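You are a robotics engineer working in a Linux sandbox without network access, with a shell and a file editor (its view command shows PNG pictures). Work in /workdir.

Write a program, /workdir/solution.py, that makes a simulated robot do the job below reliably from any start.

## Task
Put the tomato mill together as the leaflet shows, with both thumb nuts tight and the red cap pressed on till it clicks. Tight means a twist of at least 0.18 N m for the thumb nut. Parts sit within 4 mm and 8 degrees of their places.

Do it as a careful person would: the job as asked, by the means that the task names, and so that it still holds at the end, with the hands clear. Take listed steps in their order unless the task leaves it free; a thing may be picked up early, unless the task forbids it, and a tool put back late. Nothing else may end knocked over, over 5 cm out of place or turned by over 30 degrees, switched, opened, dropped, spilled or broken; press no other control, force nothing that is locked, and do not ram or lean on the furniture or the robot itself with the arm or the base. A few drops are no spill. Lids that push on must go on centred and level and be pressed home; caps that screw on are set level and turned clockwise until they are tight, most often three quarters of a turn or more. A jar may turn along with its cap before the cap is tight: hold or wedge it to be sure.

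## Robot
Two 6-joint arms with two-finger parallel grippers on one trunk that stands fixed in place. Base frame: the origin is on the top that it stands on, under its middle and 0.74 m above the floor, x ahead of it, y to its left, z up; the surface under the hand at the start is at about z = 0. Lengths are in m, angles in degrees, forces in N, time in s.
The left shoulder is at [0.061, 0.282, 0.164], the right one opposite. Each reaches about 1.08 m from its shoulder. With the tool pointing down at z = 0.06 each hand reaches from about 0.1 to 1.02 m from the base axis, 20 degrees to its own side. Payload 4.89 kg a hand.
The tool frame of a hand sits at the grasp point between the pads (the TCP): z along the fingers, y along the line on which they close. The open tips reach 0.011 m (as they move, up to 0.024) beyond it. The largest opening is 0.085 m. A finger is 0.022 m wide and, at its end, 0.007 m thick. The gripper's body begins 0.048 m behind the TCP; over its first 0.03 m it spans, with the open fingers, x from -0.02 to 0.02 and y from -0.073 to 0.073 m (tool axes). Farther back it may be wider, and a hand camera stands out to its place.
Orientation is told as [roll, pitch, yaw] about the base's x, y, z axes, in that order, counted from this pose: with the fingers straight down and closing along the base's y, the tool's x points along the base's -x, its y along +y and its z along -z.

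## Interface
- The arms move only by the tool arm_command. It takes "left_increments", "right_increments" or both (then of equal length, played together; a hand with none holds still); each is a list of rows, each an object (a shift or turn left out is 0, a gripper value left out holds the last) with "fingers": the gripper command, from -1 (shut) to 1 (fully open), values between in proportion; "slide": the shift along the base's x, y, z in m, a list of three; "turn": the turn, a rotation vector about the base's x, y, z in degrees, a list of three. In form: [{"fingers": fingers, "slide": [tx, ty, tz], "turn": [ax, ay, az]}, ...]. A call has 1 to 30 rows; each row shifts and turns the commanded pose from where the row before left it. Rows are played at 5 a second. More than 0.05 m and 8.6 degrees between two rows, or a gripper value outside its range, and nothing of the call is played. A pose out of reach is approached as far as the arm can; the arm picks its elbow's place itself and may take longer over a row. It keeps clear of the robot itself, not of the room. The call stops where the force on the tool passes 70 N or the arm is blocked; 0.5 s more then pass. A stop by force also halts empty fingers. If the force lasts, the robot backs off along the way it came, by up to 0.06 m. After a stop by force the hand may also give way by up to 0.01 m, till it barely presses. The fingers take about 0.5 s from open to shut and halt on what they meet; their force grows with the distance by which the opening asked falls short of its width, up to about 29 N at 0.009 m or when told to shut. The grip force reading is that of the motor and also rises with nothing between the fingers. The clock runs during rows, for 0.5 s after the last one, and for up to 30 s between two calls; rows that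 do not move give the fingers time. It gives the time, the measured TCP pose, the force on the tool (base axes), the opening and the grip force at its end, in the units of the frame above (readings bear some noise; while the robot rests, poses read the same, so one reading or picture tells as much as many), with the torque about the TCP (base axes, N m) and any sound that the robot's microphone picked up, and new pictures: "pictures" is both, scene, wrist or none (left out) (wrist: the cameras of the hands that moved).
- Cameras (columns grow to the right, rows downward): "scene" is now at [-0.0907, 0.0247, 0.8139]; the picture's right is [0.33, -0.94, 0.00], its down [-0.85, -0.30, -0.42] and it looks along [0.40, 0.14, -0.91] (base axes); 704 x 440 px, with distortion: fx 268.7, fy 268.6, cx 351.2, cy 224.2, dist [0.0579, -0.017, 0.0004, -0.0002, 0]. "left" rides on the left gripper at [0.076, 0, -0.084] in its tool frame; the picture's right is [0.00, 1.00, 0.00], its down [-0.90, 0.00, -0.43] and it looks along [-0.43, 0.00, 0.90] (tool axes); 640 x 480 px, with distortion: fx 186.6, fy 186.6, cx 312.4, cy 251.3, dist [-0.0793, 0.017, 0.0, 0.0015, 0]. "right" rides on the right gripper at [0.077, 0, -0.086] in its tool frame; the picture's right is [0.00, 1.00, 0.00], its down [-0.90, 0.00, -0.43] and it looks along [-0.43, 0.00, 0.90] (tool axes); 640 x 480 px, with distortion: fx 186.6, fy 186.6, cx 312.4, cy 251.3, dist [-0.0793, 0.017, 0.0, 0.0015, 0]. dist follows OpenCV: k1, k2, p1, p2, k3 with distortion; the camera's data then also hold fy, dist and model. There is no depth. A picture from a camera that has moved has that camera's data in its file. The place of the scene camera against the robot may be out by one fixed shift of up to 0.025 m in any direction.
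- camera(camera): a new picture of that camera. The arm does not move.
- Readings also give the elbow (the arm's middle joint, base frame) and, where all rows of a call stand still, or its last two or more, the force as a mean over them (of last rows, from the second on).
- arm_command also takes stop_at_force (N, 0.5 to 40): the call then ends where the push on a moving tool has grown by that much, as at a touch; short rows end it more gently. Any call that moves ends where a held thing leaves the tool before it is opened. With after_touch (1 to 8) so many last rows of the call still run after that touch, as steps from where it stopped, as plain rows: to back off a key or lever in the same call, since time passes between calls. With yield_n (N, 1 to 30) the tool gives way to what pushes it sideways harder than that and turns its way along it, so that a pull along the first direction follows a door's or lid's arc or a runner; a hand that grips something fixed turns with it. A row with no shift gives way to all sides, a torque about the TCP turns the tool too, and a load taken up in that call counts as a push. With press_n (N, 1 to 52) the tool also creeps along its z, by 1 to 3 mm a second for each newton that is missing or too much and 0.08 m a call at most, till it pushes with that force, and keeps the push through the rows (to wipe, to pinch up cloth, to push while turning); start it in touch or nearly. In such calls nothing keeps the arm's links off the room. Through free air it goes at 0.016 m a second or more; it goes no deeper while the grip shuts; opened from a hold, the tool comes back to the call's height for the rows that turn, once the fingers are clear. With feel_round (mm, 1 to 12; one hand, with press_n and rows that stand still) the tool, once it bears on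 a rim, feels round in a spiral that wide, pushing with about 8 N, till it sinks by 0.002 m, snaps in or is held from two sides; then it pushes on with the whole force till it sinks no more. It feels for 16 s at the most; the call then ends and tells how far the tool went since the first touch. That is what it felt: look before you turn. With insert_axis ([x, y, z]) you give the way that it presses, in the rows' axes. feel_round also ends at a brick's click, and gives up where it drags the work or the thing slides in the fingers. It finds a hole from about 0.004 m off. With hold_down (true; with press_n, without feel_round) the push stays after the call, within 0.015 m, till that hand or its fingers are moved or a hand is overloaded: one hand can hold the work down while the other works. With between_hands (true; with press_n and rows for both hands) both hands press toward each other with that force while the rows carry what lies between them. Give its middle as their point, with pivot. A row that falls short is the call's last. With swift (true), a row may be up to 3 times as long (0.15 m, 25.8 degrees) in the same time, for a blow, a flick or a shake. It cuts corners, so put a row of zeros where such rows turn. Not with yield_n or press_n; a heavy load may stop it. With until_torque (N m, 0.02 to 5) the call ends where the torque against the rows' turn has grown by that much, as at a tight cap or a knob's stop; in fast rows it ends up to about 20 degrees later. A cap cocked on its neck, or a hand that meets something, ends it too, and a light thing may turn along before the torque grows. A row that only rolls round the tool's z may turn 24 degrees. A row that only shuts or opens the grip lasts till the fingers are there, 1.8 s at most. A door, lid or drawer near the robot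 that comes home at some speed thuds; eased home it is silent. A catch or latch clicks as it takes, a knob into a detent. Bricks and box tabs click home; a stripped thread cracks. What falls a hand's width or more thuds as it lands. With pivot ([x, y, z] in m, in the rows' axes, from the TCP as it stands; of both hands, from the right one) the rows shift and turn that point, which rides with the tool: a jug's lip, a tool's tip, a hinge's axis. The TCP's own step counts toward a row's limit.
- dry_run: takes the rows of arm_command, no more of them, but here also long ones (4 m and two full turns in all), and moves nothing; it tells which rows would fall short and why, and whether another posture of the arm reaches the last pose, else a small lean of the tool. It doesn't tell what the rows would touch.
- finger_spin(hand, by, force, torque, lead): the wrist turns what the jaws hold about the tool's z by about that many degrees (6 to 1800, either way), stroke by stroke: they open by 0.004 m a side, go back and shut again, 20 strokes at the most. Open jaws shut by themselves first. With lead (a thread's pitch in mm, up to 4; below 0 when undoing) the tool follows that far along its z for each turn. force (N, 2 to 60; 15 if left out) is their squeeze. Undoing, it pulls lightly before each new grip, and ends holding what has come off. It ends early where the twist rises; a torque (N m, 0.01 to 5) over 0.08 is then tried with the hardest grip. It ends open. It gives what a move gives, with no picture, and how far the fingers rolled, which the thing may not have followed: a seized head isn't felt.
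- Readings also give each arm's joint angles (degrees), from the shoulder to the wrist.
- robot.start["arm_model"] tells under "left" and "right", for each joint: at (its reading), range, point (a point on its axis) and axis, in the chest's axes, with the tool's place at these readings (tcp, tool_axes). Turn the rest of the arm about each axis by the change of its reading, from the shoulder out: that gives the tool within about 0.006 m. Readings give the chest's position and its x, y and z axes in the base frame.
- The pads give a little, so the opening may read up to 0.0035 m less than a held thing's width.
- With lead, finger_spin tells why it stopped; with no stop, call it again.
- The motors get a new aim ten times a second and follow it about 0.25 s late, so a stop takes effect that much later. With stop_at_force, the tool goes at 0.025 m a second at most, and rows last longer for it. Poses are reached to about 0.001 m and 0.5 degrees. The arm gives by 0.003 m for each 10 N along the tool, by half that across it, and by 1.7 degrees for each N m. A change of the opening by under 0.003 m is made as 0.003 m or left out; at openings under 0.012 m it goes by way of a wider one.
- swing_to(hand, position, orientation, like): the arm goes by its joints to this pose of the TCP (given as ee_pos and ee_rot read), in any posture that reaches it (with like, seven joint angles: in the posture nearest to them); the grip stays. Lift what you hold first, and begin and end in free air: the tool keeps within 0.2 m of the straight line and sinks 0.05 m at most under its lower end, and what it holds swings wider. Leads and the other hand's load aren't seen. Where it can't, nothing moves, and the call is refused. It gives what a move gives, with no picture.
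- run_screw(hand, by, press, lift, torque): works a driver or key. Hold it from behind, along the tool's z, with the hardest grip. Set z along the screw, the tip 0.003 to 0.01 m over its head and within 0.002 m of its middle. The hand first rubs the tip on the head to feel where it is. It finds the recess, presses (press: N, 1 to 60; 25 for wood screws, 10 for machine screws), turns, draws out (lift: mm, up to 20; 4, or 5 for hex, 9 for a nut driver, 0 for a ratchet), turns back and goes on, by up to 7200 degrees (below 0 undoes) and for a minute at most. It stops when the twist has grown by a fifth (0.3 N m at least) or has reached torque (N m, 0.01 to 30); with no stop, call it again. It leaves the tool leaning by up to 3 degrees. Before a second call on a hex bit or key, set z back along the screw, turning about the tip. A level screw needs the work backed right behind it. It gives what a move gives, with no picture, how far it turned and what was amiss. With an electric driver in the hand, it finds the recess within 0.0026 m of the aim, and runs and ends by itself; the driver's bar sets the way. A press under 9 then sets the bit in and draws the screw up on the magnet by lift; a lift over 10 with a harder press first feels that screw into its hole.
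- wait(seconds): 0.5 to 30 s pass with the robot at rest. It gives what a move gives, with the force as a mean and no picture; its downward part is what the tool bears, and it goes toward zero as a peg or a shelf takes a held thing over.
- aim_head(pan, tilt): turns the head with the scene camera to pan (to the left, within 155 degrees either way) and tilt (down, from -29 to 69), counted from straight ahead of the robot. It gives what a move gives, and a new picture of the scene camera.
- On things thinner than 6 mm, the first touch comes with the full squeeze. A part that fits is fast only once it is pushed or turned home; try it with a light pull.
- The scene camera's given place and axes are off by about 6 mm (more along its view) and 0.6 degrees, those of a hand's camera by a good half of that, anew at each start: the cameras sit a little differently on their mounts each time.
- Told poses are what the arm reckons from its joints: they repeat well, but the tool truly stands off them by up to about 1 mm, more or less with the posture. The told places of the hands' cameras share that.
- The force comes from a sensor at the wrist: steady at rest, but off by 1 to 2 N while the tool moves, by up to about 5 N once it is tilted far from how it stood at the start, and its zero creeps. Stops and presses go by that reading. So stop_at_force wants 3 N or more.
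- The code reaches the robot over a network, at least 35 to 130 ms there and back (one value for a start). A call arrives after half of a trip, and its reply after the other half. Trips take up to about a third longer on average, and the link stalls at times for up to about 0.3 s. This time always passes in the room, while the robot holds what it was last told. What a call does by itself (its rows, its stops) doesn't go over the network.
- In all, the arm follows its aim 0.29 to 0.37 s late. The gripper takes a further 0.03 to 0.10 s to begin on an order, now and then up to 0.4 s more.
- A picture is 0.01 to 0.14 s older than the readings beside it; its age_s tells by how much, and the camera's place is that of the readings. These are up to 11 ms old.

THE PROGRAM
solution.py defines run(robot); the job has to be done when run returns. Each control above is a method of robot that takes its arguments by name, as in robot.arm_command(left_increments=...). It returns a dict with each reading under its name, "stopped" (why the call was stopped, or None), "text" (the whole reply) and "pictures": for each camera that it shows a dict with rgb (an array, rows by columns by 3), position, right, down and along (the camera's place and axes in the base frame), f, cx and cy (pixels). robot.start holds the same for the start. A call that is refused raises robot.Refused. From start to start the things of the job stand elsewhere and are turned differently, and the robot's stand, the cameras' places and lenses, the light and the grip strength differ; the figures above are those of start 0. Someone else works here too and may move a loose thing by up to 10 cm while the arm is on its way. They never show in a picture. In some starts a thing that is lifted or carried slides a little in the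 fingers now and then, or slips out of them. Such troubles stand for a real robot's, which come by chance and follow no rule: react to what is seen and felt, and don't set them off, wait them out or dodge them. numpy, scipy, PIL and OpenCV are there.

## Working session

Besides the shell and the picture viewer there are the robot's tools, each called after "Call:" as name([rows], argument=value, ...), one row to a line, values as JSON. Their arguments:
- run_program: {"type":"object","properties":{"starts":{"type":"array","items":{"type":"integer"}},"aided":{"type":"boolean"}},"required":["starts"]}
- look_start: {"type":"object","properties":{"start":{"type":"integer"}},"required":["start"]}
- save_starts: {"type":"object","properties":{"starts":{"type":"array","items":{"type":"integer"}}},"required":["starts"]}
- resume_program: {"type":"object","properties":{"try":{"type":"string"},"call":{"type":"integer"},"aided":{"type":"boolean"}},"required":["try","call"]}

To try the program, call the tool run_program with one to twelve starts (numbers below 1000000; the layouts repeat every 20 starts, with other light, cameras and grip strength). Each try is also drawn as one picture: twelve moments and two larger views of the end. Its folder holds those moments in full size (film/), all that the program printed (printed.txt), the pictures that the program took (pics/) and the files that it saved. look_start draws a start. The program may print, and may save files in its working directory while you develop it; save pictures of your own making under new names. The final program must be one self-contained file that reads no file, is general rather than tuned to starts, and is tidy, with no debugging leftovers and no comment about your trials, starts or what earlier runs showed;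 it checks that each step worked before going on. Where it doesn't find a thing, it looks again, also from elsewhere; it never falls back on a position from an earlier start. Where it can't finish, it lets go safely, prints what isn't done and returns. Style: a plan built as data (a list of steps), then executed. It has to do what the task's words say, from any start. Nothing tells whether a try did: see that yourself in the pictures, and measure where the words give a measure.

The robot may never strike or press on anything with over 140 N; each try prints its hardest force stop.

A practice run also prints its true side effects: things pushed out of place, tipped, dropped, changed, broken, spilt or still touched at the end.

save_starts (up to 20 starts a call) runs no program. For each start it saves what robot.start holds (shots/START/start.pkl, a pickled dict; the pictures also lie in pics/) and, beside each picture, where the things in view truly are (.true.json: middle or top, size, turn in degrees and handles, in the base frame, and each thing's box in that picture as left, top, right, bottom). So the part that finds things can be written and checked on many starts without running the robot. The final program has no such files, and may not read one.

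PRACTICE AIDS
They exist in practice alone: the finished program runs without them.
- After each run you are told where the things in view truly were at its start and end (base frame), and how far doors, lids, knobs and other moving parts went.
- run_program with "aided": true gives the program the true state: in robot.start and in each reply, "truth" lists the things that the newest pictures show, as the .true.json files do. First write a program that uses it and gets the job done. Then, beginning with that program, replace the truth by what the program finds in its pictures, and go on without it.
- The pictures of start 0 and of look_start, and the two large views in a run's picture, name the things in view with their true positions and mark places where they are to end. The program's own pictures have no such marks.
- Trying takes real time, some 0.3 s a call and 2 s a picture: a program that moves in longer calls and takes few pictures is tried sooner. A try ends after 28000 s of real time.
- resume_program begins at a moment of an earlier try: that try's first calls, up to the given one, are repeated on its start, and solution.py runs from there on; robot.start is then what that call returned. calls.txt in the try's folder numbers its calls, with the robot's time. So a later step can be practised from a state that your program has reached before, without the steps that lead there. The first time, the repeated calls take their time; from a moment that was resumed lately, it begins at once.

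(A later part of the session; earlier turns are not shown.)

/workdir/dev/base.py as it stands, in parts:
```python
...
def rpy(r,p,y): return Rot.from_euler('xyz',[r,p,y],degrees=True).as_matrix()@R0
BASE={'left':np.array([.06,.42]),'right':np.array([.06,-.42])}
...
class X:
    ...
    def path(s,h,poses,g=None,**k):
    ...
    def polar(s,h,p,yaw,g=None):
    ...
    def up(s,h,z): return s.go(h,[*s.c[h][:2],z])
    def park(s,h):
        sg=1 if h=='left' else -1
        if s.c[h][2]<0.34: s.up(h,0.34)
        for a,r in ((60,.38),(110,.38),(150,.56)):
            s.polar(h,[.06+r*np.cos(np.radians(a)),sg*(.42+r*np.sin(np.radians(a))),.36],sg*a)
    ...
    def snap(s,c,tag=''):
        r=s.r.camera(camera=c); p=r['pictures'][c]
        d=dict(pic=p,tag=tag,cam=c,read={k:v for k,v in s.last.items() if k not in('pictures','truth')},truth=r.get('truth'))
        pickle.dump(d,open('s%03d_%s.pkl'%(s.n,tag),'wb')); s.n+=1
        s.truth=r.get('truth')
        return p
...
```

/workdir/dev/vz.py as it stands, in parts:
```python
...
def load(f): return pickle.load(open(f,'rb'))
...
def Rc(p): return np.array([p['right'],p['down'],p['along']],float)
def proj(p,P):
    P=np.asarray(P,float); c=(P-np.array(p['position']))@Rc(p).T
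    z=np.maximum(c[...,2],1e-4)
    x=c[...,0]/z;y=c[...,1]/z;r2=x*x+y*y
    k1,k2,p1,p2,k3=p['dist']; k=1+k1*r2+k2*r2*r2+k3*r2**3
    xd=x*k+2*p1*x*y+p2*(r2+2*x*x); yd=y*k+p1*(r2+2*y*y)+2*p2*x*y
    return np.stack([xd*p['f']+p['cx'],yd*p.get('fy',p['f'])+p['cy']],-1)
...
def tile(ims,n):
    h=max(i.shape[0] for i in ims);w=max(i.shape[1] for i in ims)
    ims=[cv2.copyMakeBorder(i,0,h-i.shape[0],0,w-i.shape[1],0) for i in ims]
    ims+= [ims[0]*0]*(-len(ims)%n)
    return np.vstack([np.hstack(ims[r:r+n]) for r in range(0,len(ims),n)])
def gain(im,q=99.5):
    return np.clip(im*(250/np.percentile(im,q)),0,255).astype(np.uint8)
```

View /workdir/v/a.png

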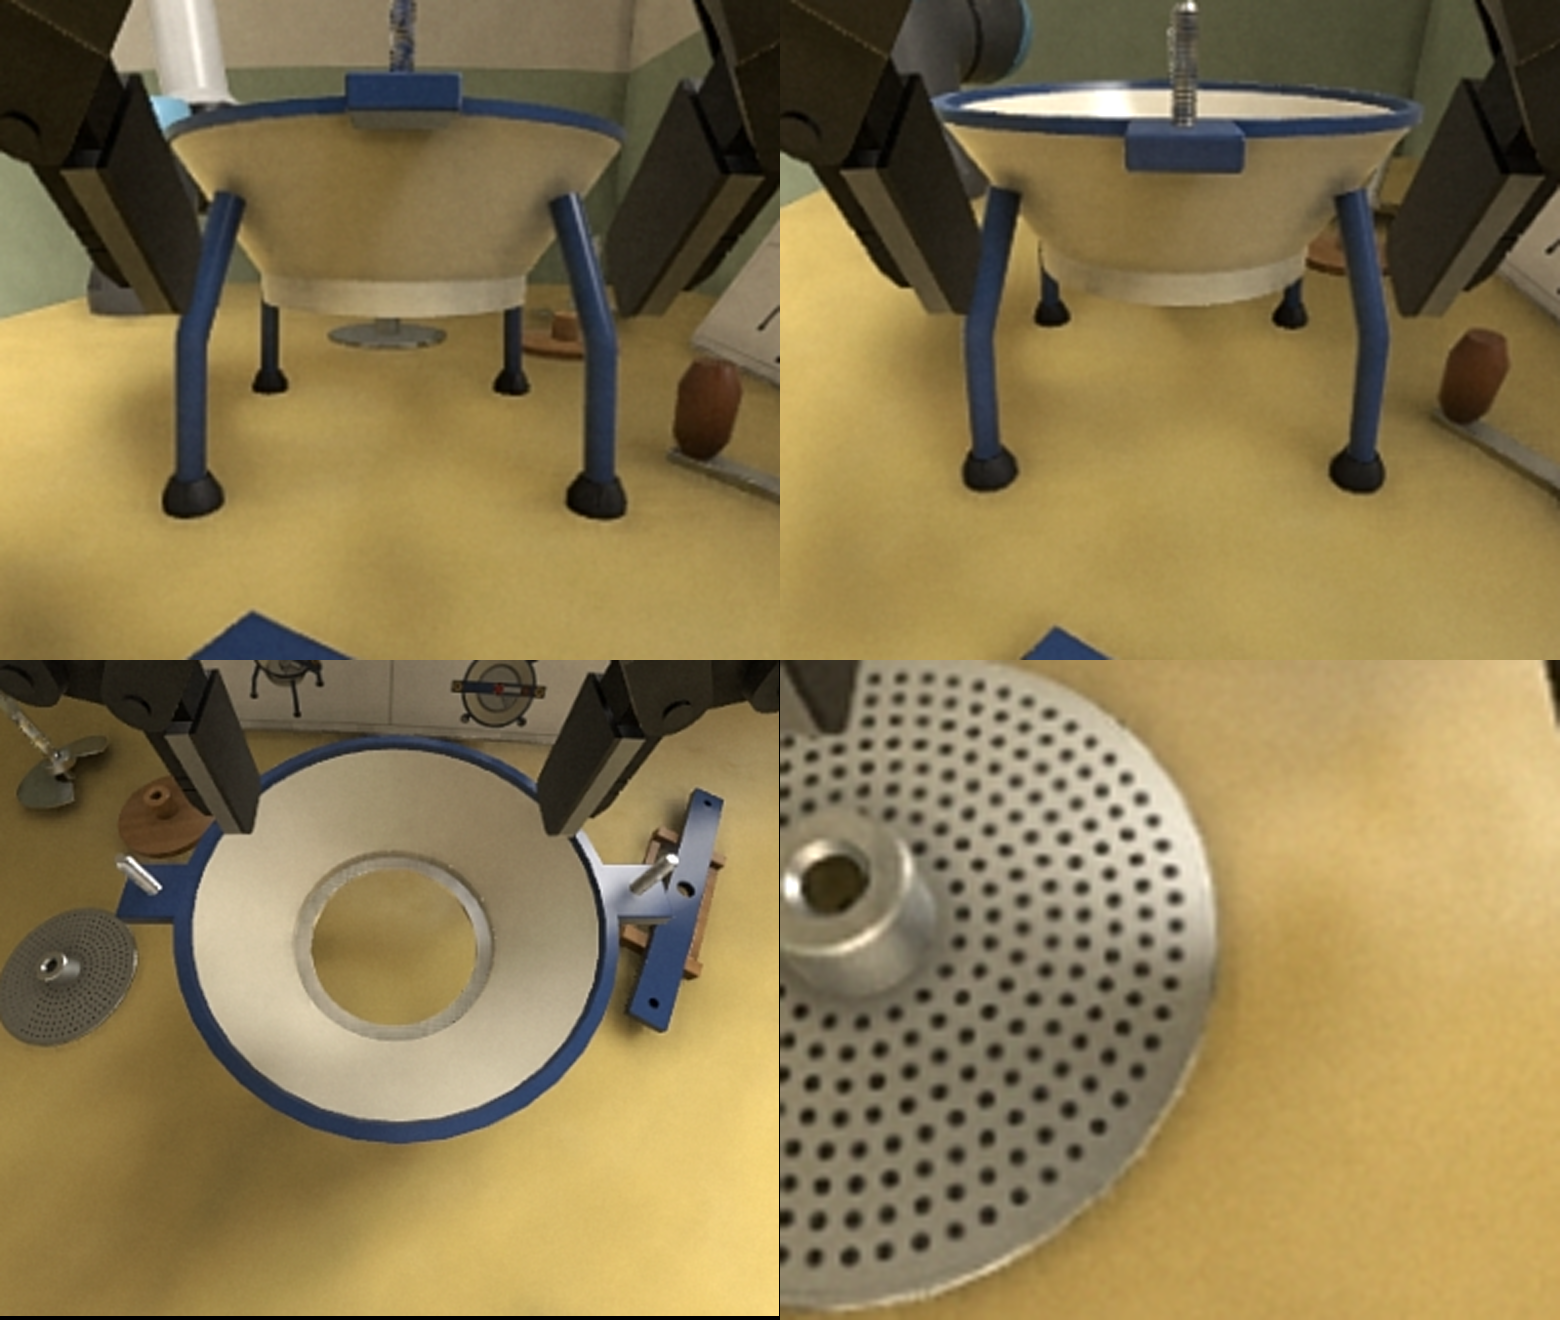

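```bash
cd /workdir; cat > dev/meas.py <<'EOF'
from vz import *
from scipy.optimize import least_squares
from scipy.spatial.transform import Rotation as Rot
from scipy.ndimage import map_coordinates, gaussian_filter1d
def corrected(p,d):
    q=dict(p);R=Rc(p);R2=Rot.from_rotvec(d[3:6]).as_matrix()@R
    q['position']=np.array(p['position'])+np.array(d[:3])@R;q['right'],q['down'],q['along']=R2
    return q
def circle(r,z,n=60,a0=0,a1=360,c=(0,0)):
    a=np.radians(a0+(a1-a0)*(np.arange(n)+.5)/n)
    return np.c_[c[0]+r*np.cos(a),c[1]+r*np.sin(a),np.full(n,z)],np.c_[-np.sin(a),np.cos(a),0*a]
def line(a,b,n=8):
    a=np.array(a,float);b=np.array(b,float);t=((np.arange(n)+1)/(n+1))[:,None]
    return a+(b-a)*t,np.tile((b-a)/np.linalg.norm(b-a),(n,1))
def sil(eye,r,z0,z1,n=6,c=(0,0),r1=None):
    r1=r if r1 is None else r1
    v=eye[:2]-np.array(c);D=np.linalg.norm(v);a=np.arctan2(v[1],v[0]);re=r+(r1-r)*(eye[2]-z0)/(z1-z0);b=np.arccos(np.clip(re/D,-1,1))
    o=[]
    for s in(1,-1):
        u=np.array([np.cos(a+s*b),np.sin(a+s*b)]);o.append(line([*(c+u*r),z0],[*(c+u*r1),z1],n))
    return np.vstack([o[0][0],o[1][0]]),np.vstack([o[0][1],o[1][1]])
def gmask(p):
    g=cv2.GaussianBlur(p['rgb'].astype(np.float32),(0,0),1.2);m=(g.max(2)<0.42*np.percentile(g.max(2),75))&(g[...,2]<g[...,0]*1.25+4)
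    m[:250]=0
    n,l=cv2.connectedComponents(m.astype(np.uint8));k=np.isin(l,[i for i in np.unique(l[-3:]) if i])
    k=cv2.morphologyEx(k.astype(np.uint8),cv2.MORPH_CLOSE,np.ones((9,9)))
    return cv2.dilate(k,np.ones((15,15)))>0
def search(p,P,T,rad):
    uv=proj(p,P);t=proj(p,P+T*1e-4)-uv;t/=np.linalg.norm(t,axis=1)[:,None]+1e-12;n=np.c_[-t[:,1],t[:,0]]
    s=np.arange(-rad-2,rad+2.01,.25)
    pr=0
    for o in(-1,0,1):
        q=uv[:,None]+n[:,None]*s[None,:,None]+t[:,None]*o
        pr=pr+np.stack([map_coordinates(p['rgb'][...,c].astype(float),[q[...,1],q[...,0]],order=1,mode='nearest') for c in range(3)],-1)/3
    g=np.linalg.norm(gaussian_filter1d(pr,2.5,axis=1,order=1),axis=2)*4
    pk=(g[:,1:-1]>=g[:,:-2])&(g[:,1:-1]>g[:,2:])
    sc=g[:,1:-1]*pk*np.exp(-.5*(s[1:-1]/rad*1.3)**2)*(abs(s[1:-1])<=rad)
    i=sc.argmax(1)+1;k=np.arange(len(i));a,b,c=g[k,i-1],g[k,i],g[k,i+1]
    off=s[i]+.25*.5*(a-c)/np.minimum(a-2*b+c,-1e-9)
    H,W=p['rgb'].shape[:2];ok=(sc.max(1)>3)&(uv[:,0]>5)&(uv[:,0]<W-5)&(uv[:,1]>5)&(uv[:,1]<H-5)
    if 'mask' not in p: p['mask']=gmask(p)
    ok&=~p['mask'][np.clip(uv[:,1],0,H-1).astype(int),np.clip(uv[:,0],0,W-1).astype(int)]
    return uv+n*off[:,None],n,ok
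def frame(v):
    return Rot.from_rotvec([v.get('tx',0),v.get('ty',0),0],degrees=True).as_matrix()@Rot.from_euler('z',v.get('yaw',0),degrees=True).as_matrix(),np.array([v['x'],v['y'],v.get('z',0)])/1000
def cam(p,v): return corrected(p,[v.get(k,0)*s for k,s in zip(('cx','cy','cz','rx','ry','rz'),[.001]*3+[np.pi/180]*3)])
def curves(model,v,p,i):
    R,t=frame(v);eye=(np.array(p['position'])-t)@R*1000
    cs=model(v,eye,i)
    P=np.vstack([c[0] for c in cs]);T=np.vstack([c[1] for c in cs]);vis=np.concatenate([c[2] if len(c)>2 else np.ones(len(c[0]),bool) for c in cs])
    return P/1000@R.T+t,T@R.T,vis,np.concatenate([np.full(len(c[0]),j) for j,c in enumerate(cs)])
def fit(pics,model,v,free,rads=(6,4,2.5,2,2),quiet=False):
    v=dict(v)
    for k in free: v.setdefault(k,0)
    for p in pics: p.setdefault('mask',gmask(p))
    for rad in rads:
        obs=[]
        for i,p in enumerate(pics):
            q=cam(p,v);P,T,vis,_=curves(model,v,q,i);e,n,ok=search(q,P,T,rad);obs.append((e,n,ok&vis))
        def res(x):
            w={**v,**dict(zip(free,x))};o=[]
            for i,(p,(e,n,ok)) in enumerate(zip(pics,obs)):
                q=cam(p,w);P=curves(model,w,q,i)[0];o.append(((proj(q,P)-e)*n).sum(1)[ok])
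            return np.concatenate(o)
        r=least_squares(res,[v[k] for k in free],loss='cauchy',f_scale=max(.35,rad/5),max_nfev=15);v.update(zip(free,r.x))
    try: sd=np.sqrt(np.diag(np.linalg.inv(r.jac.T@r.jac)))*np.median(abs(r.fun))*1.48
    except: sd=r.x*0
    if not quiet: print(' '.join('%s=%.2f(%.2f)'%(k,v[k],s) for k,s in zip(free,sd)),'| n',len(r.fun),'med %.2f'%np.median(abs(r.fun)))
    return v
def draw(p,model,v,i=0,size=600,margin=12):
    q=cam(p,v);P,T,vis,_=curves(model,v,q,i);uv=proj(q,P)
    lo=uv[vis].min(0)-margin;hi=uv[vis].max(0)+margin;c=(lo+hi)/2;k=size/max(hi-lo)
    M=np.array([[-k,0,size/2+k*c[0]],[0,-k,size/2+k*c[1]]])
    im=cv2.warpAffine(gain(p['rgb'][...,::-1]),M,(size,size),flags=cv2.INTER_CUBIC)
    for u in (uv[vis]@M[:,:2].T+M[:,2]): cv2.circle(im,(int(u[0]*16),int(u[1]*16)),20,(0,255,0),-1,cv2.LINE_AA,4)
    return im
def facing(c,eye,nr,nz,ctr=(0,0)):
    P=c[0];rad=P[:,:2]-ctr;rad=rad/np.linalg.norm(rad,axis=1)[:,None];d=eye-P;d/=np.linalg.norm(d,axis=1)[:,None]
    return (d[:,:2]*rad).sum(1)*nr+d[:,2]*nz
def pics(run,ids): return [load(glob.glob('/workdir/runs/%s*/s%03d_*.pkl'%(run,i))[0])['pic'] for i in ids]
EOF
cat > dev/m1.py <<'EOF'
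from meas import *
def bowl(v,eye,i):
    o=[]
    top=eye[2]>200
    c=circle(v['ro'],v['zt'],72);a=abs(c[0][:,1])>18
    o.append((*c,a&(facing(c,eye,1,0)<0)))
    c=circle(v['ro'],v['zb'],72);o.append((*c,a&(facing(c,eye,1,0)>0.05)))
    c=circle(v['ri'],v['zi'],72);o.append((*c,np.full(72,top)))
    c=circle(v['rh'],v['zh'],48);o.append((*c,np.full(48,top)))
    c=circle(v['rl'],v['zl'],48);o.append((*c,np.full(48,top)))
    for s in(1,-1):
        for t in(1,-1):
            z=v['ze'] if eye[1]*t<v['w'] else v['zeb']
            o.append((*line([s*95,t*v['w'],z],[s*v['L'],t*v['w'],z],6),np.full(6,top)))
        z=v['ze'] if eye[0]*s<v['L'] else v['zeb']
        o.append((*line([s*v['L'],-v['w'],z],[s*v['L'],v['w'],z],6),np.full(6,top or s*eye[0]>0)))
        o.append((*sil(eye,v['rs'],135,152,5,(s*v['xs'],0)),np.full(10,top or s*eye[0]>0)))
    return o
if __name__=='__main__':
  P=pics('007',range(11))
  v=dict(x=340,y=0,yaw=-90,ro=91,zt=131,zb=126,ri=84,zi=127,rh=46,zh=70,rl=54,zl=70,w=13,L=116,ze=130,zeb=122,rs=3,xs=103)
  C=['cx','cy','cz','rx','ry','rz']
  v=fit(P,bowl,v,['x','y','yaw']+C[:2]+C[3:],(10,8,5))
  v=fit(P,bowl,v,[k for k in v]+['cz'])
  cv2.imwrite('../v/a.png',tile([draw(P[i],bowl,v,size=760) for i in (2,4,9,10)],2))
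EOF
cd dev; time python3 m1.py
```

```text
x=340.01(0.27) y=-1.45(0.29) yaw=-90.49(0.52) cx=1.96(2.34) cy=-2.75(0.99) rx=1.57(0.27) ry=0.08(0.65) rz=-1.16(0.33) | n 1984 med 2.11
x=340.10(0.02) y=0.25(0.02) yaw=-89.97(0.07) ro=93.62(0.12) zt=142.36(1.16) zb=168.90(1.20) ri=84.67(0.09) zi=160.71(1.21) rh=45.62(0.05) zh=100.88(1.23) rl=53.93(0.06) zl=111.80(1.23) w=12.82(0.04) L=115.51(0.13) ze=163.97(1.25) zeb=157.34(1.07) rs=2.62(0.09) xs=103.67(0.27) cx=4.00(0.17) cy=14.95(0.49) rx=0.21(0.03) ry=-0.23(0.05) rz=0.18(0.05) cz=-22.62(1.19) | n 1930 med 0.23
real	0m13.194s
user	0m20.580s
sys	0m0.166s
```

View /workdir/v/a.png

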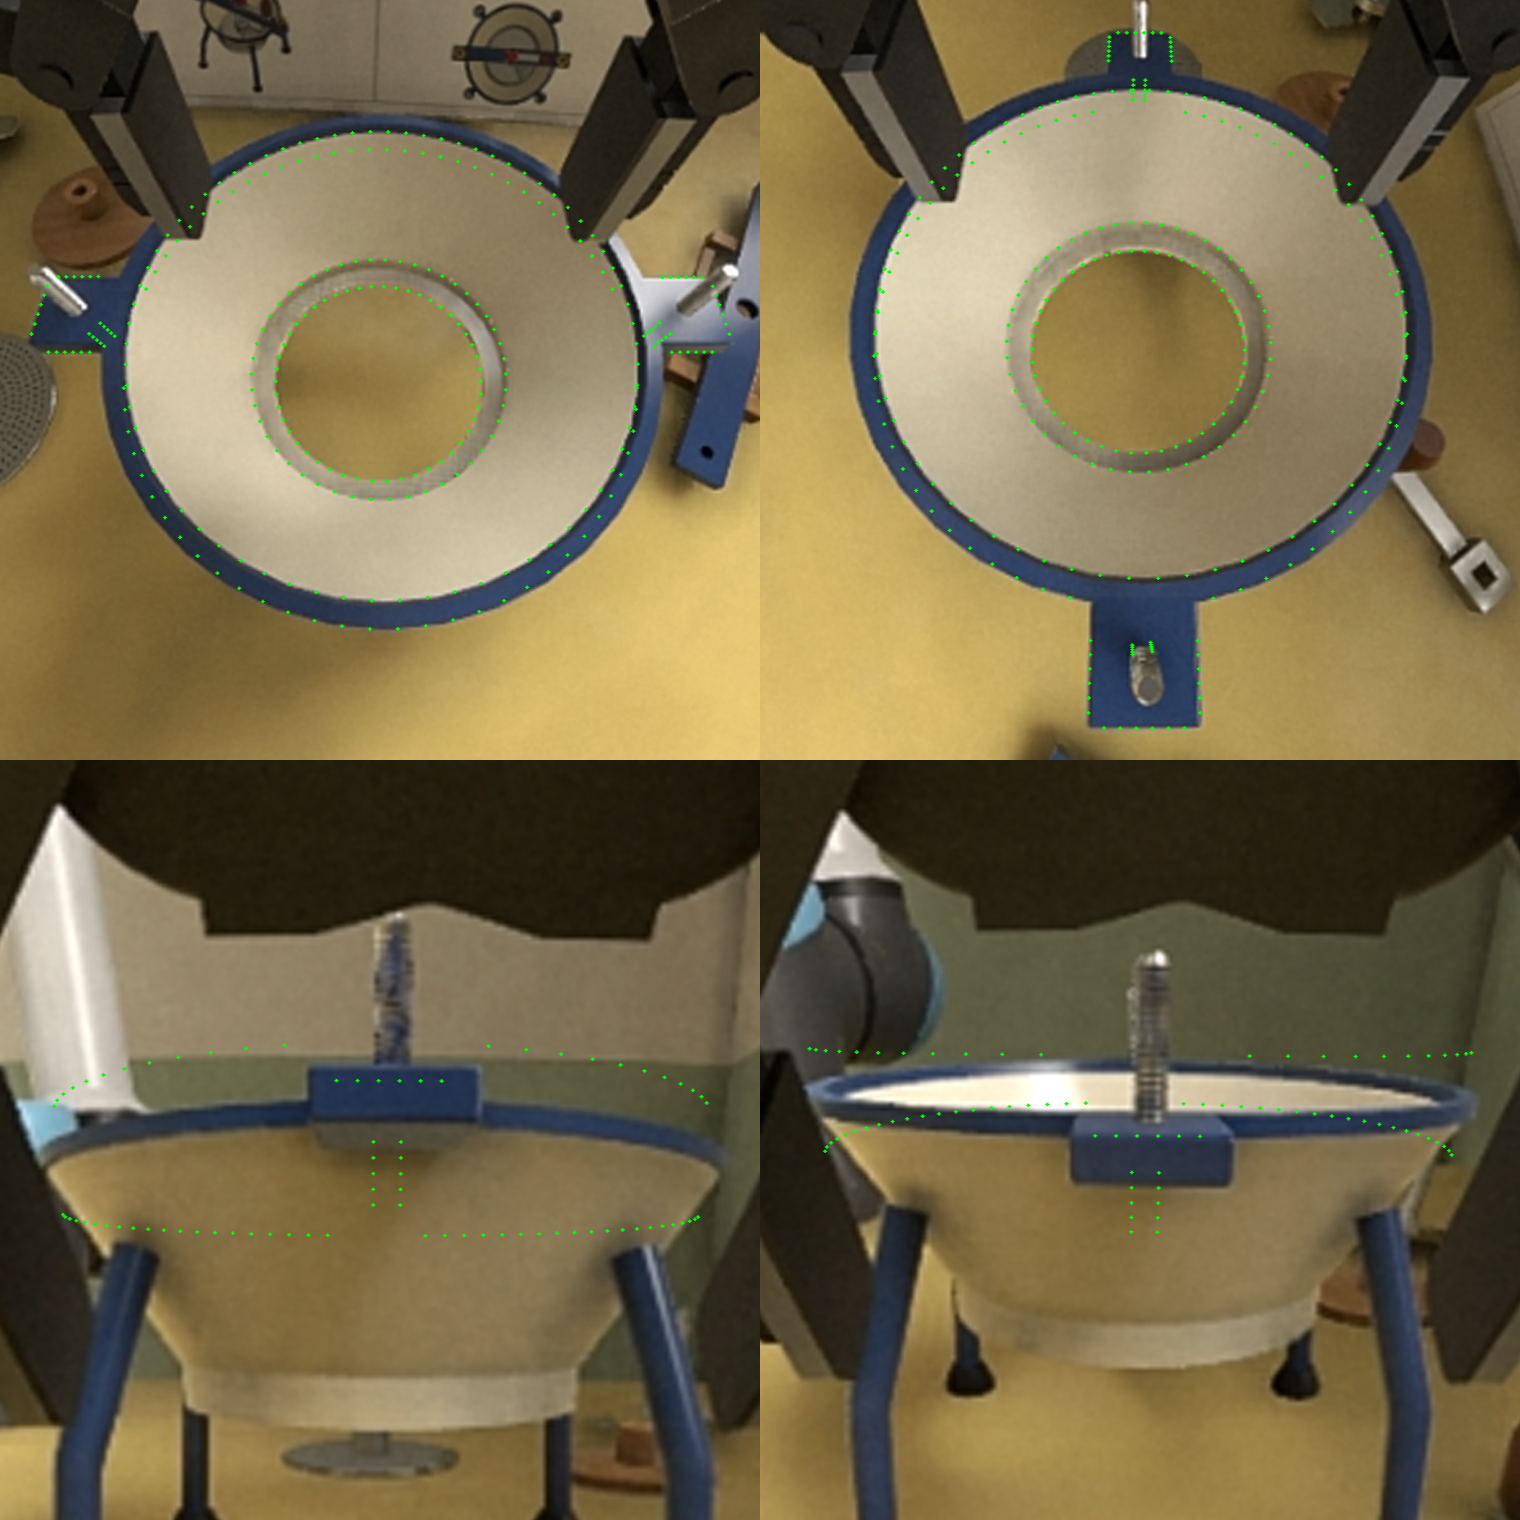

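```bash
cd /workdir/dev; export OMP_NUM_THREADS=1; cat > m1.py <<'EOF'
from meas import *
def bowl(v,eye,i):
    o=[]
    top=eye[2]>200
    c=circle(v['ro'],v['zt'],72);a=abs(c[0][:,1])>18
    o.append((*c,a&(facing(c,eye,1,0)<0)&top))
    o.append((*c,a&(facing(c,eye,1,0)>0.1)&(eye[2]<120)))
    c=circle(v['ro'],v['zb'],72);o.append((*c,a&(facing(c,eye,1,0)>0.05)))
    c=circle(v['ri'],v['zi'],72);o.append((*c,np.full(72,top)))
    c=circle(v['rh'],v['zh'],48);o.append((*c,np.full(48,top)))
    c=circle(v['rl'],v['zl'],48);o.append((*c,np.full(48,top)))
    for s in(1,-1):
        for t in(1,-1):
            z=v['ze'] if eye[1]*t<13 else v['zeb']
            o.append((*line([s*95,t*v['w'],z],[s*v['L'],t*v['w'],z],6),np.full(6,top)))
            o.append((*line([s*v['L'],t*v['w'],v['ze']],[s*v['L'],t*v['w'],v['zeb']],3),np.full(3,not top and s*eye[0]>0)))
            c=circle(v['rf'],0,12,c=(s*v['xf'],t*v['xf']));o.append((*c,(facing(c,eye,1,0,(s*v['xf'],t*v['xf']))>0.4)&(not top)))
        z=v['ze'] if eye[0]*s<116 else v['zeb']
        o.append((*line([s*v['L'],-v['w'],z],[s*v['L'],v['w'],z],6),np.full(6,top or s*eye[0]>0)))
        o.append((*line([s*v['L'],-v['w'],v['ze']],[s*v['L'],v['w'],v['ze']],6),np.full(6,eye[2]<120 and s*eye[0]>0)))
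        o.append((*sil(eye,v['rs'],132,150,5,(s*v['xs'],0)),np.full(10,top or s*eye[0]>0)))
    return o
if __name__=='__main__':
  P=pics('007',range(11))
  v=dict(x=340,y=0,yaw=-90,ro=90,zt=127,zb=123,ri=84.7,zi=123,rh=45.6,zh=63,rl=54,zl=74,w=13,L=116,ze=126,zeb=119,rs=3,xs=103,rf=8,xf=72,cx=4,cy=-1.4,cz=11.5,rx=.2,ry=-.2,rz=.2)
  v=fit(P[:9],bowl,v,['x','y','yaw','cx','cy','cz','rx','ry','rz','zt','zb','zh','zl','ze','zeb','ro','ri','rh','rl','xs','L','w'],(4,2.5,2))
  for zi in (123,126,129):
    w=dict(v);d=zi-123
    for k in ('zt','zb','zh','zl','ze','zeb','zi'): w[k]+=d
    w['cz']-=d*.902;w['cy']+=d*.431
    w=fit(P,bowl,w,[k for k in v if k not in('rf','xf')],(4,2.5,2,2))
  v=w
  cv2.imwrite('../v/a.png',tile([draw(P[i],bowl,v,size=700) for i in (2,4,9,10)],2))
EOF
time python3 m1.py
```

```text
x=340.11(0.00) y=0.21(0.00) yaw=-89.95(-0.00) cx=4.14(0.00) cy=-1.68(-0.00) cz=11.07(0.00) rx=0.34(0.00) ry=-0.20(-0.00) rz=0.22(0.00) zt=126.84(0.00) zb=-21064.76(-0.00) zh=63.39(0.00) zl=74.30(0.00) ze=126.30(0.00) zeb=119.14(0.00) ro=90.75(0.00) ri=84.81(0.00) rh=45.65(0.00) rl=53.98(0.00) xs=101.82(0.00) L=115.71(0.00) w=12.78(0.00) | n 2085 med 0.18
x=340.10(0.00) y=0.21(0.00) yaw=-89.98(-0.00) ro=90.84(0.00) zt=131.08(0.00) zb=-6749093.89(-0.00) ri=84.89(0.00) zi=127.28(0.00) rh=45.68(0.00) zh=67.69(0.00) rl=54.02(0.00) zl=78.59(0.00) w=12.74(0.00) L=115.79(0.00) ze=130.63(0.00) zeb=123.02(0.00) rs=3.04(0.00) xs=101.93(0.00) cx=4.19(0.00) cy=0.11(0.00) cz=7.05(0.00) rx=0.35(0.00) ry=-0.19(-0.00) rz=0.21(0.00) | n 2162 med 0.18
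x=340.10(0.00) y=0.21(0.00) yaw=-89.98(-0.00) ro=90.84(0.00) zt=131.08(0.00) zb=16180739.22(0.00) ri=84.89(0.00) zi=127.28(0.00) rh=45.68(0.00) zh=67.69(0.00) rl=54.02(0.00) zl=78.59(0.00) w=12.74(0.00) L=115.79(0.00) ze=130.63(0.00) zeb=123.02(0.00) rs=3.04(0.00) xs=101.93(0.00) cx=4.19(0.00) cy=0.11(0.00) cz=7.05(0.00) rx=0.35(0.00) ry=-0.19(-0.00) rz=0.21(0.00) | n 2162 med 0.18
x=340.10(0.01) y=0.21(0.01) yaw=-89.99(0.03) ro=90.84(0.04) zt=131.18(0.24) zb=1.42(0.32) ri=84.89(0.05) zi=127.37(0.26) rh=45.68(0.03) zh=67.78(0.28) rl=54.02(0.04) zl=78.69(0.26) w=12.74(0.03) L=115.79(0.07) ze=130.72(0.25) zeb=123.11(0.24) rs=3.04(0.02) xs=101.93(0.07) cx=4.20(0.10) cy=0.15(0.12) cz=6.96(0.25) rx=0.35(0.02) ry=-0.18(0.03) rz=0.21(0.02) | n 2178 med 0.18
real	0m22.464s
user	0m22.104s
sys	0m0.130s
```

View /workdir/v/a.png

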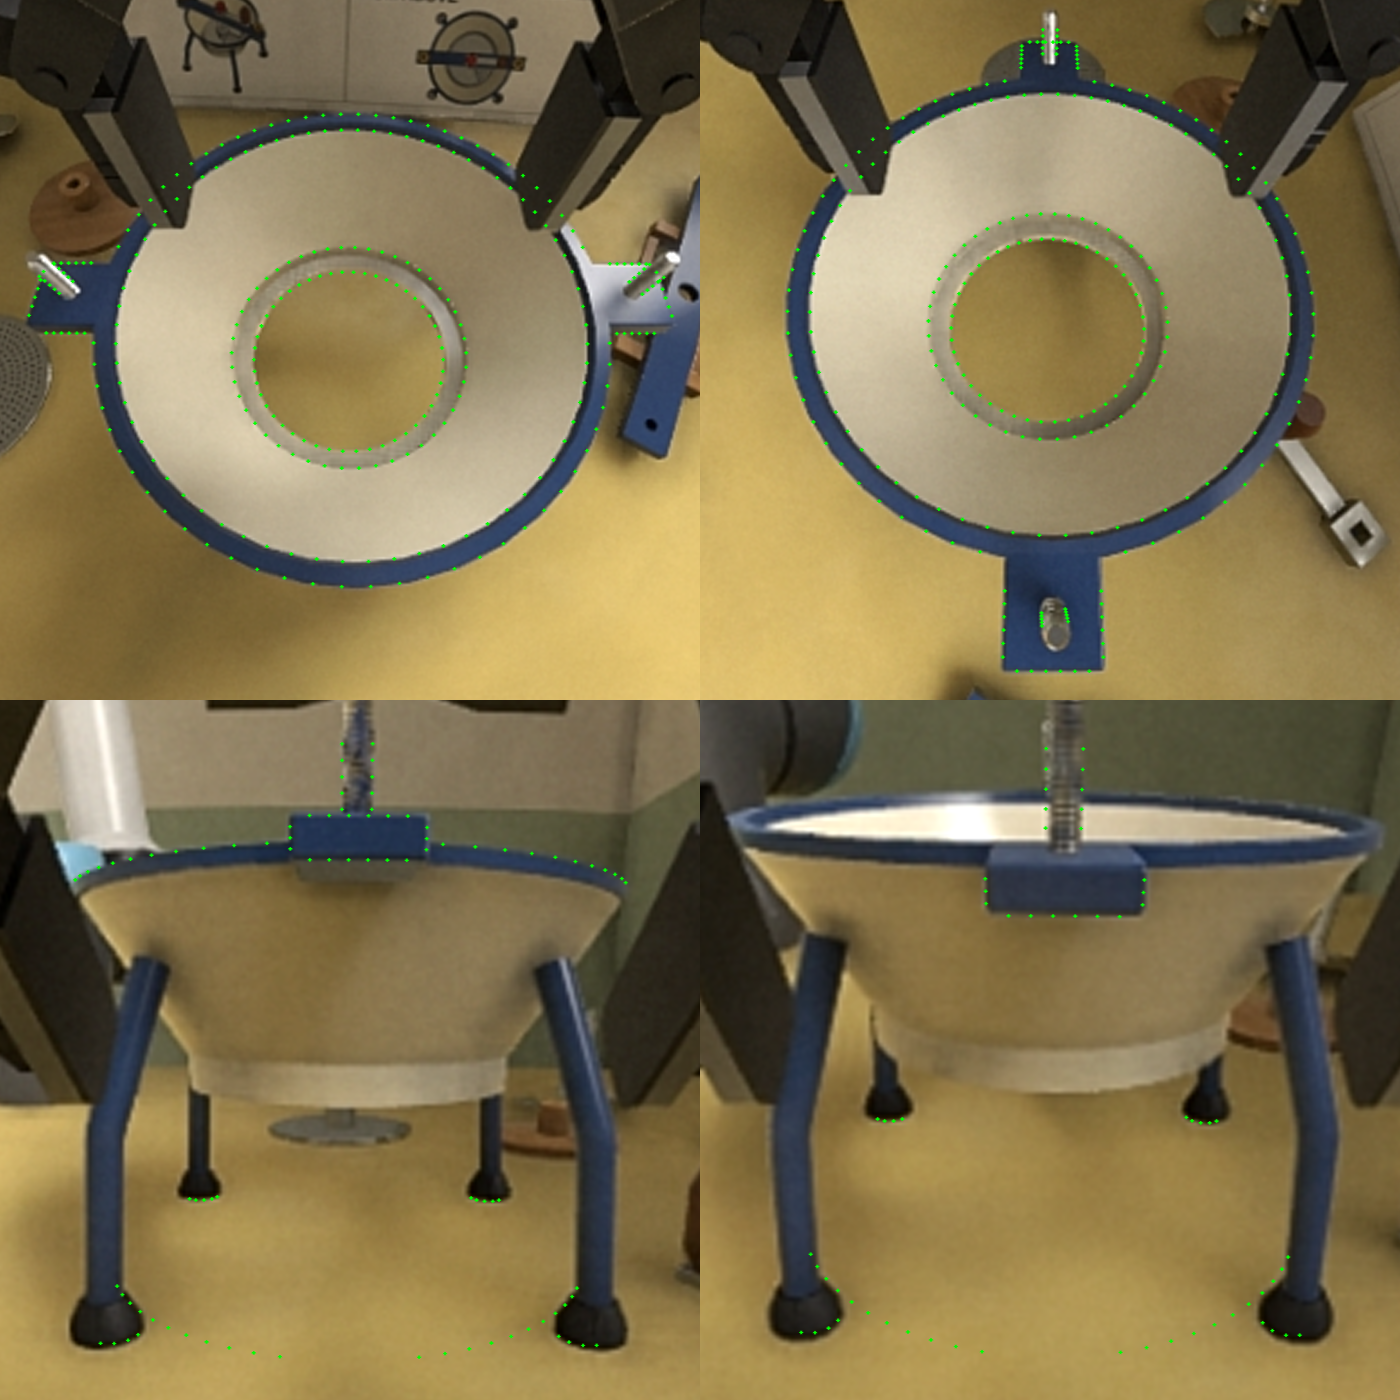

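```bash
cd /workdir
mkdir -p src; cat > src/a_head.py <<'EOF'
import cv2
import numpy as np
from scipy.spatial import cKDTree
from scipy.spatial.transform import Rotation

UP = np.array([0.0, 0.0, 1.0])
FINGERS_DOWN = np.diag([-1.0, 1.0, -1.0])


class Trouble(Exception):
    """Something did not go as meant; the step may be tried again."""


def unit(v):
    return v / (np.linalg.norm(v, axis=-1, keepdims=True) + 1e-12)


def wrap(degrees):
    return (degrees + 180.0) % 360.0 - 180.0


def spin(axis, degrees):
    return Rotation.from_rotvec(np.asarray(axis, float) * degrees, degrees=True).as_matrix()


def pose(position=(0, 0, 0), axes=np.eye(3)):
    frame = np.eye(4)
    frame[:3, :3], frame[:3, 3] = axes, position
    return frame


def shifted(frame, by):
    return pose(frame[:3, 3] + by, frame[:3, :3])


def raised(frame, by):
    return shifted(frame, UP * by)


def carry(frame, points):
    """Points given in a frame, in the frame's parent."""
    return np.asarray(points) @ frame[:3, :3].T + frame[:3, 3]


def inverse(frame):
    return np.linalg.inv(frame)


def turn_between(a, b):
    """Rotation vector in degrees, base axes, from frame a to frame b."""
    return Rotation.from_matrix(b[:3, :3] @ a[:3, :3].T).as_rotvec(degrees=True)


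def yaw_of(frame):
    """The frame's turn about the vertical, once its tilt is taken out."""
    return np.degrees(np.arctan2(frame[1, 0] - frame[0, 1], frame[0, 0] + frame[1, 1]))


def tilt_of(frame):
    return np.degrees(np.arccos(np.clip(frame[2, 2], -1, 1)))


def tool_axes(yaw, lean=0.0):
    """Fingers down, the camera looking toward yaw; a lean tips the wrist back, to the camera's side."""
    return spin(UP, yaw) @ spin((0, 1, 0), -lean) @ FINGERS_DOWN


def straight(a, b, step=0.04, angle=8.0):
    """Poses along the straight way from a to b, one for each row."""
    slide, turn = b[:3, 3] - a[:3, 3], turn_between(a, b)
    rows = max(1, int(np.ceil(max(np.linalg.norm(slide) / step, np.linalg.norm(turn) / angle))))
    return [pose(a[:3, 3] + slide * t, spin(turn, t) @ a[:3, :3]) for t in np.arange(1, rows + 1) / rows]
EOF
cat > src/b_kin.py <<'EOF'


# ---------------------------------------------------------------- the robot's own shape

UPPER_ARM, FOREARM, WRIST_LINK, TOOL_LENGTH = 0.425, 0.392, 0.100, 0.242
SHOULDER_OFFSET, FOREARM_OFFSET, TOOL_OFFSET = 0.138, 0.007, 0.134
CAMERA_AT = np.array([0.076, 0.0, -0.084])
WIDEST = 0.085


def tip_reach(opening):
    """How far the finger tips reach beyond the TCP."""
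    return np.interp(opening, [0.017, 0.025, 0.034, 0.055, 0.085], [0.0242, 0.0239, 0.0231, 0.020, 0.011])


def beads(a, b, radius, count):
    """A row of balls (x, y, z, radius) from a to b; a and b may be stacks of points."""
    a, b = np.asarray(a, float), np.asarray(b, float)
    centres = a[..., None, :] + (b - a)[..., None, :] * np.linspace(0, 1, count)[:, None]
    return np.concatenate([centres, np.full(centres.shape[:-1] + (1,), radius)], -1)


def hand_balls(opening):
    """The gripper and its camera as balls in the tool frame."""
    tip, half = tip_reach(opening), opening / 2
    balls = [beads((0, 0, -0.095), (0, 0, -0.16), 0.041, 4),
             beads((0, -0.012, -0.072), (0, 0.012, -0.072), 0.028, 2),
             beads((0.05, 0, -0.105), CAMERA_AT + (0.004, 0, -0.01), 0.027, 2)]
    for side in (-1, 1):
        for x in (-0.0065, 0.0065):
            balls.append(beads((x, side * (half + 0.0035), tip - 0.005), (x, side * (half + 0.0035), tip - 0.035), 0.0052, 6))
        balls.append(beads((0, side * (half + 0.016), tip - 0.046), (0, side * (0.042 + half * 0.35), -0.07), 0.017, 4))
    return np.vstack(balls)


def gap(balls, others):
    """The least gap between each stack of balls and a set of other balls."""
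    apart = np.linalg.norm(balls[..., :, None, :3] - others[..., None, :, :3], axis=-1)
    return (apart - balls[..., :, None, 3] - others[..., None, :, 3]).min(axis=(-1, -2))


class Linkage:
    """Where an arm's links lie for given tool poses, in the elbow-up posture that it starts in."""

    MAST = np.vstack([beads((0, 0, 0.03), (0, 0, 0.15), 0.058, 4), beads((0, 0, 0.2), (-0.09, 0, 0.85), 0.035, 14)])

    def __init__(self, side, start):
        self.sign = 1 if side == "left" else -1
        self.hub = np.add(start["chest position"], start["arm_model"][side]["point"][0])
        self.column = np.vstack([beads(self.hub * (1, 1, 0) + UP * 0.02, self.hub * (1, 1, 0) + UP * 0.05, 0.076, 2),
                                 beads(self.hub - UP * 0.07, self.hub + UP * 0.02, 0.061, 3)])

    def bearing(self, point):
        """Direction of the arm's plane, in degrees, with the wrist over a point."""
        dx, dy = point[..., 0] - self.hub[0], point[..., 1] - self.hub[1]
        aside = np.arcsin(np.minimum(TOOL_OFFSET / np.hypot(dx, dy), 1))
        return np.degrees(np.arctan2(dy, dx) + self.sign * aside)

    def solve(self, tools):
        """For a stack of tool poses: within the joints' ranges, shoulder and upper arm balls, lower arm balls."""
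        along = tools[:, :3, 2]
        wrist = tools[:, :3, 3] - along * TOOL_LENGTH
        bearing = np.radians(self.bearing(wrist))
        out = np.stack([np.cos(bearing), np.sin(bearing), 0 * bearing], 1)
        inward = np.cross(out, UP) * self.sign
        link = unit(np.cross(inward, along)) * self.sign
        knuckle = wrist - link * WRIST_LINK
        ahead, high = ((knuckle - self.hub) * out).sum(1), knuckle[:, 2] - self.hub[2]
        span = np.hypot(ahead, high)
        cosine = (UPPER_ARM ** 2 + span ** 2 - FOREARM ** 2) / (2 * UPPER_ARM * span)
        rise = np.arctan2(high, ahead) + np.arccos(np.clip(cosine, -1, 1))
        elbow = self.hub + UPPER_ARM * (out * np.cos(rise)[:, None] + UP * np.sin(rise)[:, None])
        roll = np.degrees(np.arccos(np.clip(-(tools[:, :3, 0] * link).sum(1), -1, 1)))
        ok = ((span > 0.135) & (span < UPPER_ARM + FOREARM - 0.012) & (ahead > 0.03) & (roll < 168)
              & (np.abs(np.degrees(bearing)) < 168))
        near = knuckle - inward * (TOOL_OFFSET - FOREARM_OFFSET)
        upper = np.concatenate([beads(self.hub + inward * 0.04, self.hub + inward * 0.155, 0.061, 4),
                                beads(self.hub + inward * SHOULDER_OFFSET, elbow + inward * SHOULDER_OFFSET, 0.052, 12),
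                                beads(elbow + inward * 0.02, elbow + inward * 0.15, 0.058, 4)], 1)
        lower = np.concatenate([beads(elbow + inward * FOREARM_OFFSET, near, 0.04, 11),
                                beads(near - inward * 0.02, knuckle, 0.042, 5),
                                beads(knuckle - link * 0.02, wrist, 0.042, 4),
                                beads(wrist - along * 0.025, wrist + along * 0.07, 0.042, 4)], 1)
        return ok, upper, lower
EOF
cat > solution.py <<'EOF'
import sys; sys.path.insert(0,'/workdir/dev')
from base import *
def run(robot):
    x=X(robot); out=[]; rng=np.random.default_rng(0)
    x.park('left'); h='right'
    x.up(h,0.34); x.polar(h,[0.35,0.0,0.3],45)
    def dry(h,pts):
        p=x.c[h];R=x.Q[h];rows=[]
        for q,Q in pts:
            rows.append({'slide':(np.array(q)-p).tolist(),'turn':Rot.from_matrix(Q@R.T).as_rotvec(degrees=True).tolist()});p=np.array(q);R=Q
        r=robot.dry_run(**{h+'_increments':rows}); out.append((h,pts,r['text'],{k:v for k,v in x.last.items() if k!='pictures'}))
    for i in range(70):
        a=np.radians(rng.uniform(-100,30));d=rng.uniform(0.12,0.22);q=BASE['left']+d*np.array([np.cos(a),np.sin(a)]);R=rpy(0,0,rng.uniform(-60,170))
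        dry(h,[([*q,0.25],R),([*q,0.025],R)])
    for i in range(40):
        a=np.radians(rng.uniform(-90,90));d=rng.uniform(0.09,0.2);q=d*np.array([np.cos(a),np.sin(a)]);R=rpy(0,0,rng.uniform(-90,170))
        dry(h,[([*q,0.25],R),([*q,0.025],R)])
    x.polar(h,[0.4,-0.3,0.3],10)
    for i in range(70):
        a=np.radians(rng.uniform(-30,90));d=rng.uniform(0.2,0.32);q=BASE['right']+d*np.array([np.cos(a),np.sin(a)]);R=rpy(0,0,rng.uniform(-140,140))
        dry(h,[([*q,0.25],R),([*q,0.025],R)])
    pickle.dump(out,open('dry.pkl','wb'))
    x.polar(h,[0.35,-0.1,0.3],90); robot.aim_head(pan=-10,tilt=50); x.snap('scene','hand')
    x.polar(h,[0.35,-0.1,0.3],0); x.snap('scene','hand')
    print(x.last['text'])
EOF
```

```text
(no output)
```

Call:
run_program(starts=[2])

```text
start 2: the program ran to its end; ended at 49 s after 191 calls; force stops 0; side effects: none; picture: runs/008_start2/film.png
truly, at the start (base frame, m): sieve plate middle [0.293, 0.354, 0.01], turned 119.0 degrees; mill paddle middle [0.463, 0.356, 0.044], turned -55.0 degrees; coil spring middle [0.198, 0.109, 0.016], turned 151.0 degrees; mill bridge middle [0.299, -0.191, 0.016], turned -15.0 degrees; mill crank middle [0.52, -0.388, 0.023], turned -131.0 degrees; thumb nut middle [0.438, -0.267, 0.008], turned 69.0 degrees; thumb nut middle [0.239, -0.357, 0.008], turned -157.0 degrees; crank cap middle [0.484, 0.106, 0.009], turned 77.0 degrees; leaflet middle [0.642, -0.058, 0.133], turned -85.0 degrees; paddle holder middle [0.435, 0.205, 0.014], turned -90.0 degrees; mill bowl middle [0.34, 0.0, 0.077], turned -90.0 degrees
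truly, at the end (base frame, m): sieve plate middle [0.293, 0.354, 0.01], turned 119.0 degrees; mill paddle middle [0.463, 0.356, 0.044], turned -55.0 degrees; coil spring middle [0.198, 0.109, 0.016], turned 151.0 degrees; mill bridge middle [0.299, -0.191, 0.016], turned -15.0 degrees; mill crank middle [0.52, -0.388, 0.023], turned -131.0 degrees; thumb nut middle [0.438, -0.267, 0.008], turned 69.0 degrees; thumb nut middle [0.239, -0.357, 0.008], turned -157.0 degrees; crank cap middle [0.484, 0.106, 0.009], turned 77.0 degrees; mill bowl middle [0.34, 0.0, 0.077], turned -90.0 degrees; bridge holder middle [0.299, -0.191, 0.006], turned -105.0 degrees; leaflet middle [0.642, -0.058, 0.133], turned -85.0 degrees; paddle holder middle [0.435, 0.205, 0.014], turned -90.0 degrees
clock: 49.0
left_ee_pos: [-0.4245, 0.7008, 0.3597]
left_ee_rot: [0.1, 0.1, 150.0]
left_wrist_force: [0.6, 0.0, 0.3]
left_moment: [0.01, 0.08, 0.01]
left_opening: 0.0851
left_finger_force: 0.1
left_joint angles: [-163.7, 7.1, 0.0, 80.6, 87.6, 90.1, -13.8]
left_elbow: [0.0122, 0.4409, 0.5858]
right_ee_pos: [0.3505, -0.0999, 0.3001]
right_ee_rot: [-0.2, -0.1, 0.1]
right_wrist_force: [0.1, 0.1, 0.2]
right_moment: [-0.01, 0.0, 0.0]
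right_opening: 0.0851
right_finger_force: 0.1
right_joint angles: [29.8, -10.6, 0.0, 106.4, 95.7, 90.2, 29.8]
right_elbow: [-0.0109, -0.4531, 0.5818]
right joints allow a turn about the tool's z of: [140.0, -200.0]
chest position: [0.0001, -0.0, 0.164]
chest axes: [[1.0, 0.0, 0.0], [0.0, 1.0, 0.0], [0.0, 0.0, 1.0]]
head pan, tilt: [-10.1, 49.9]
```

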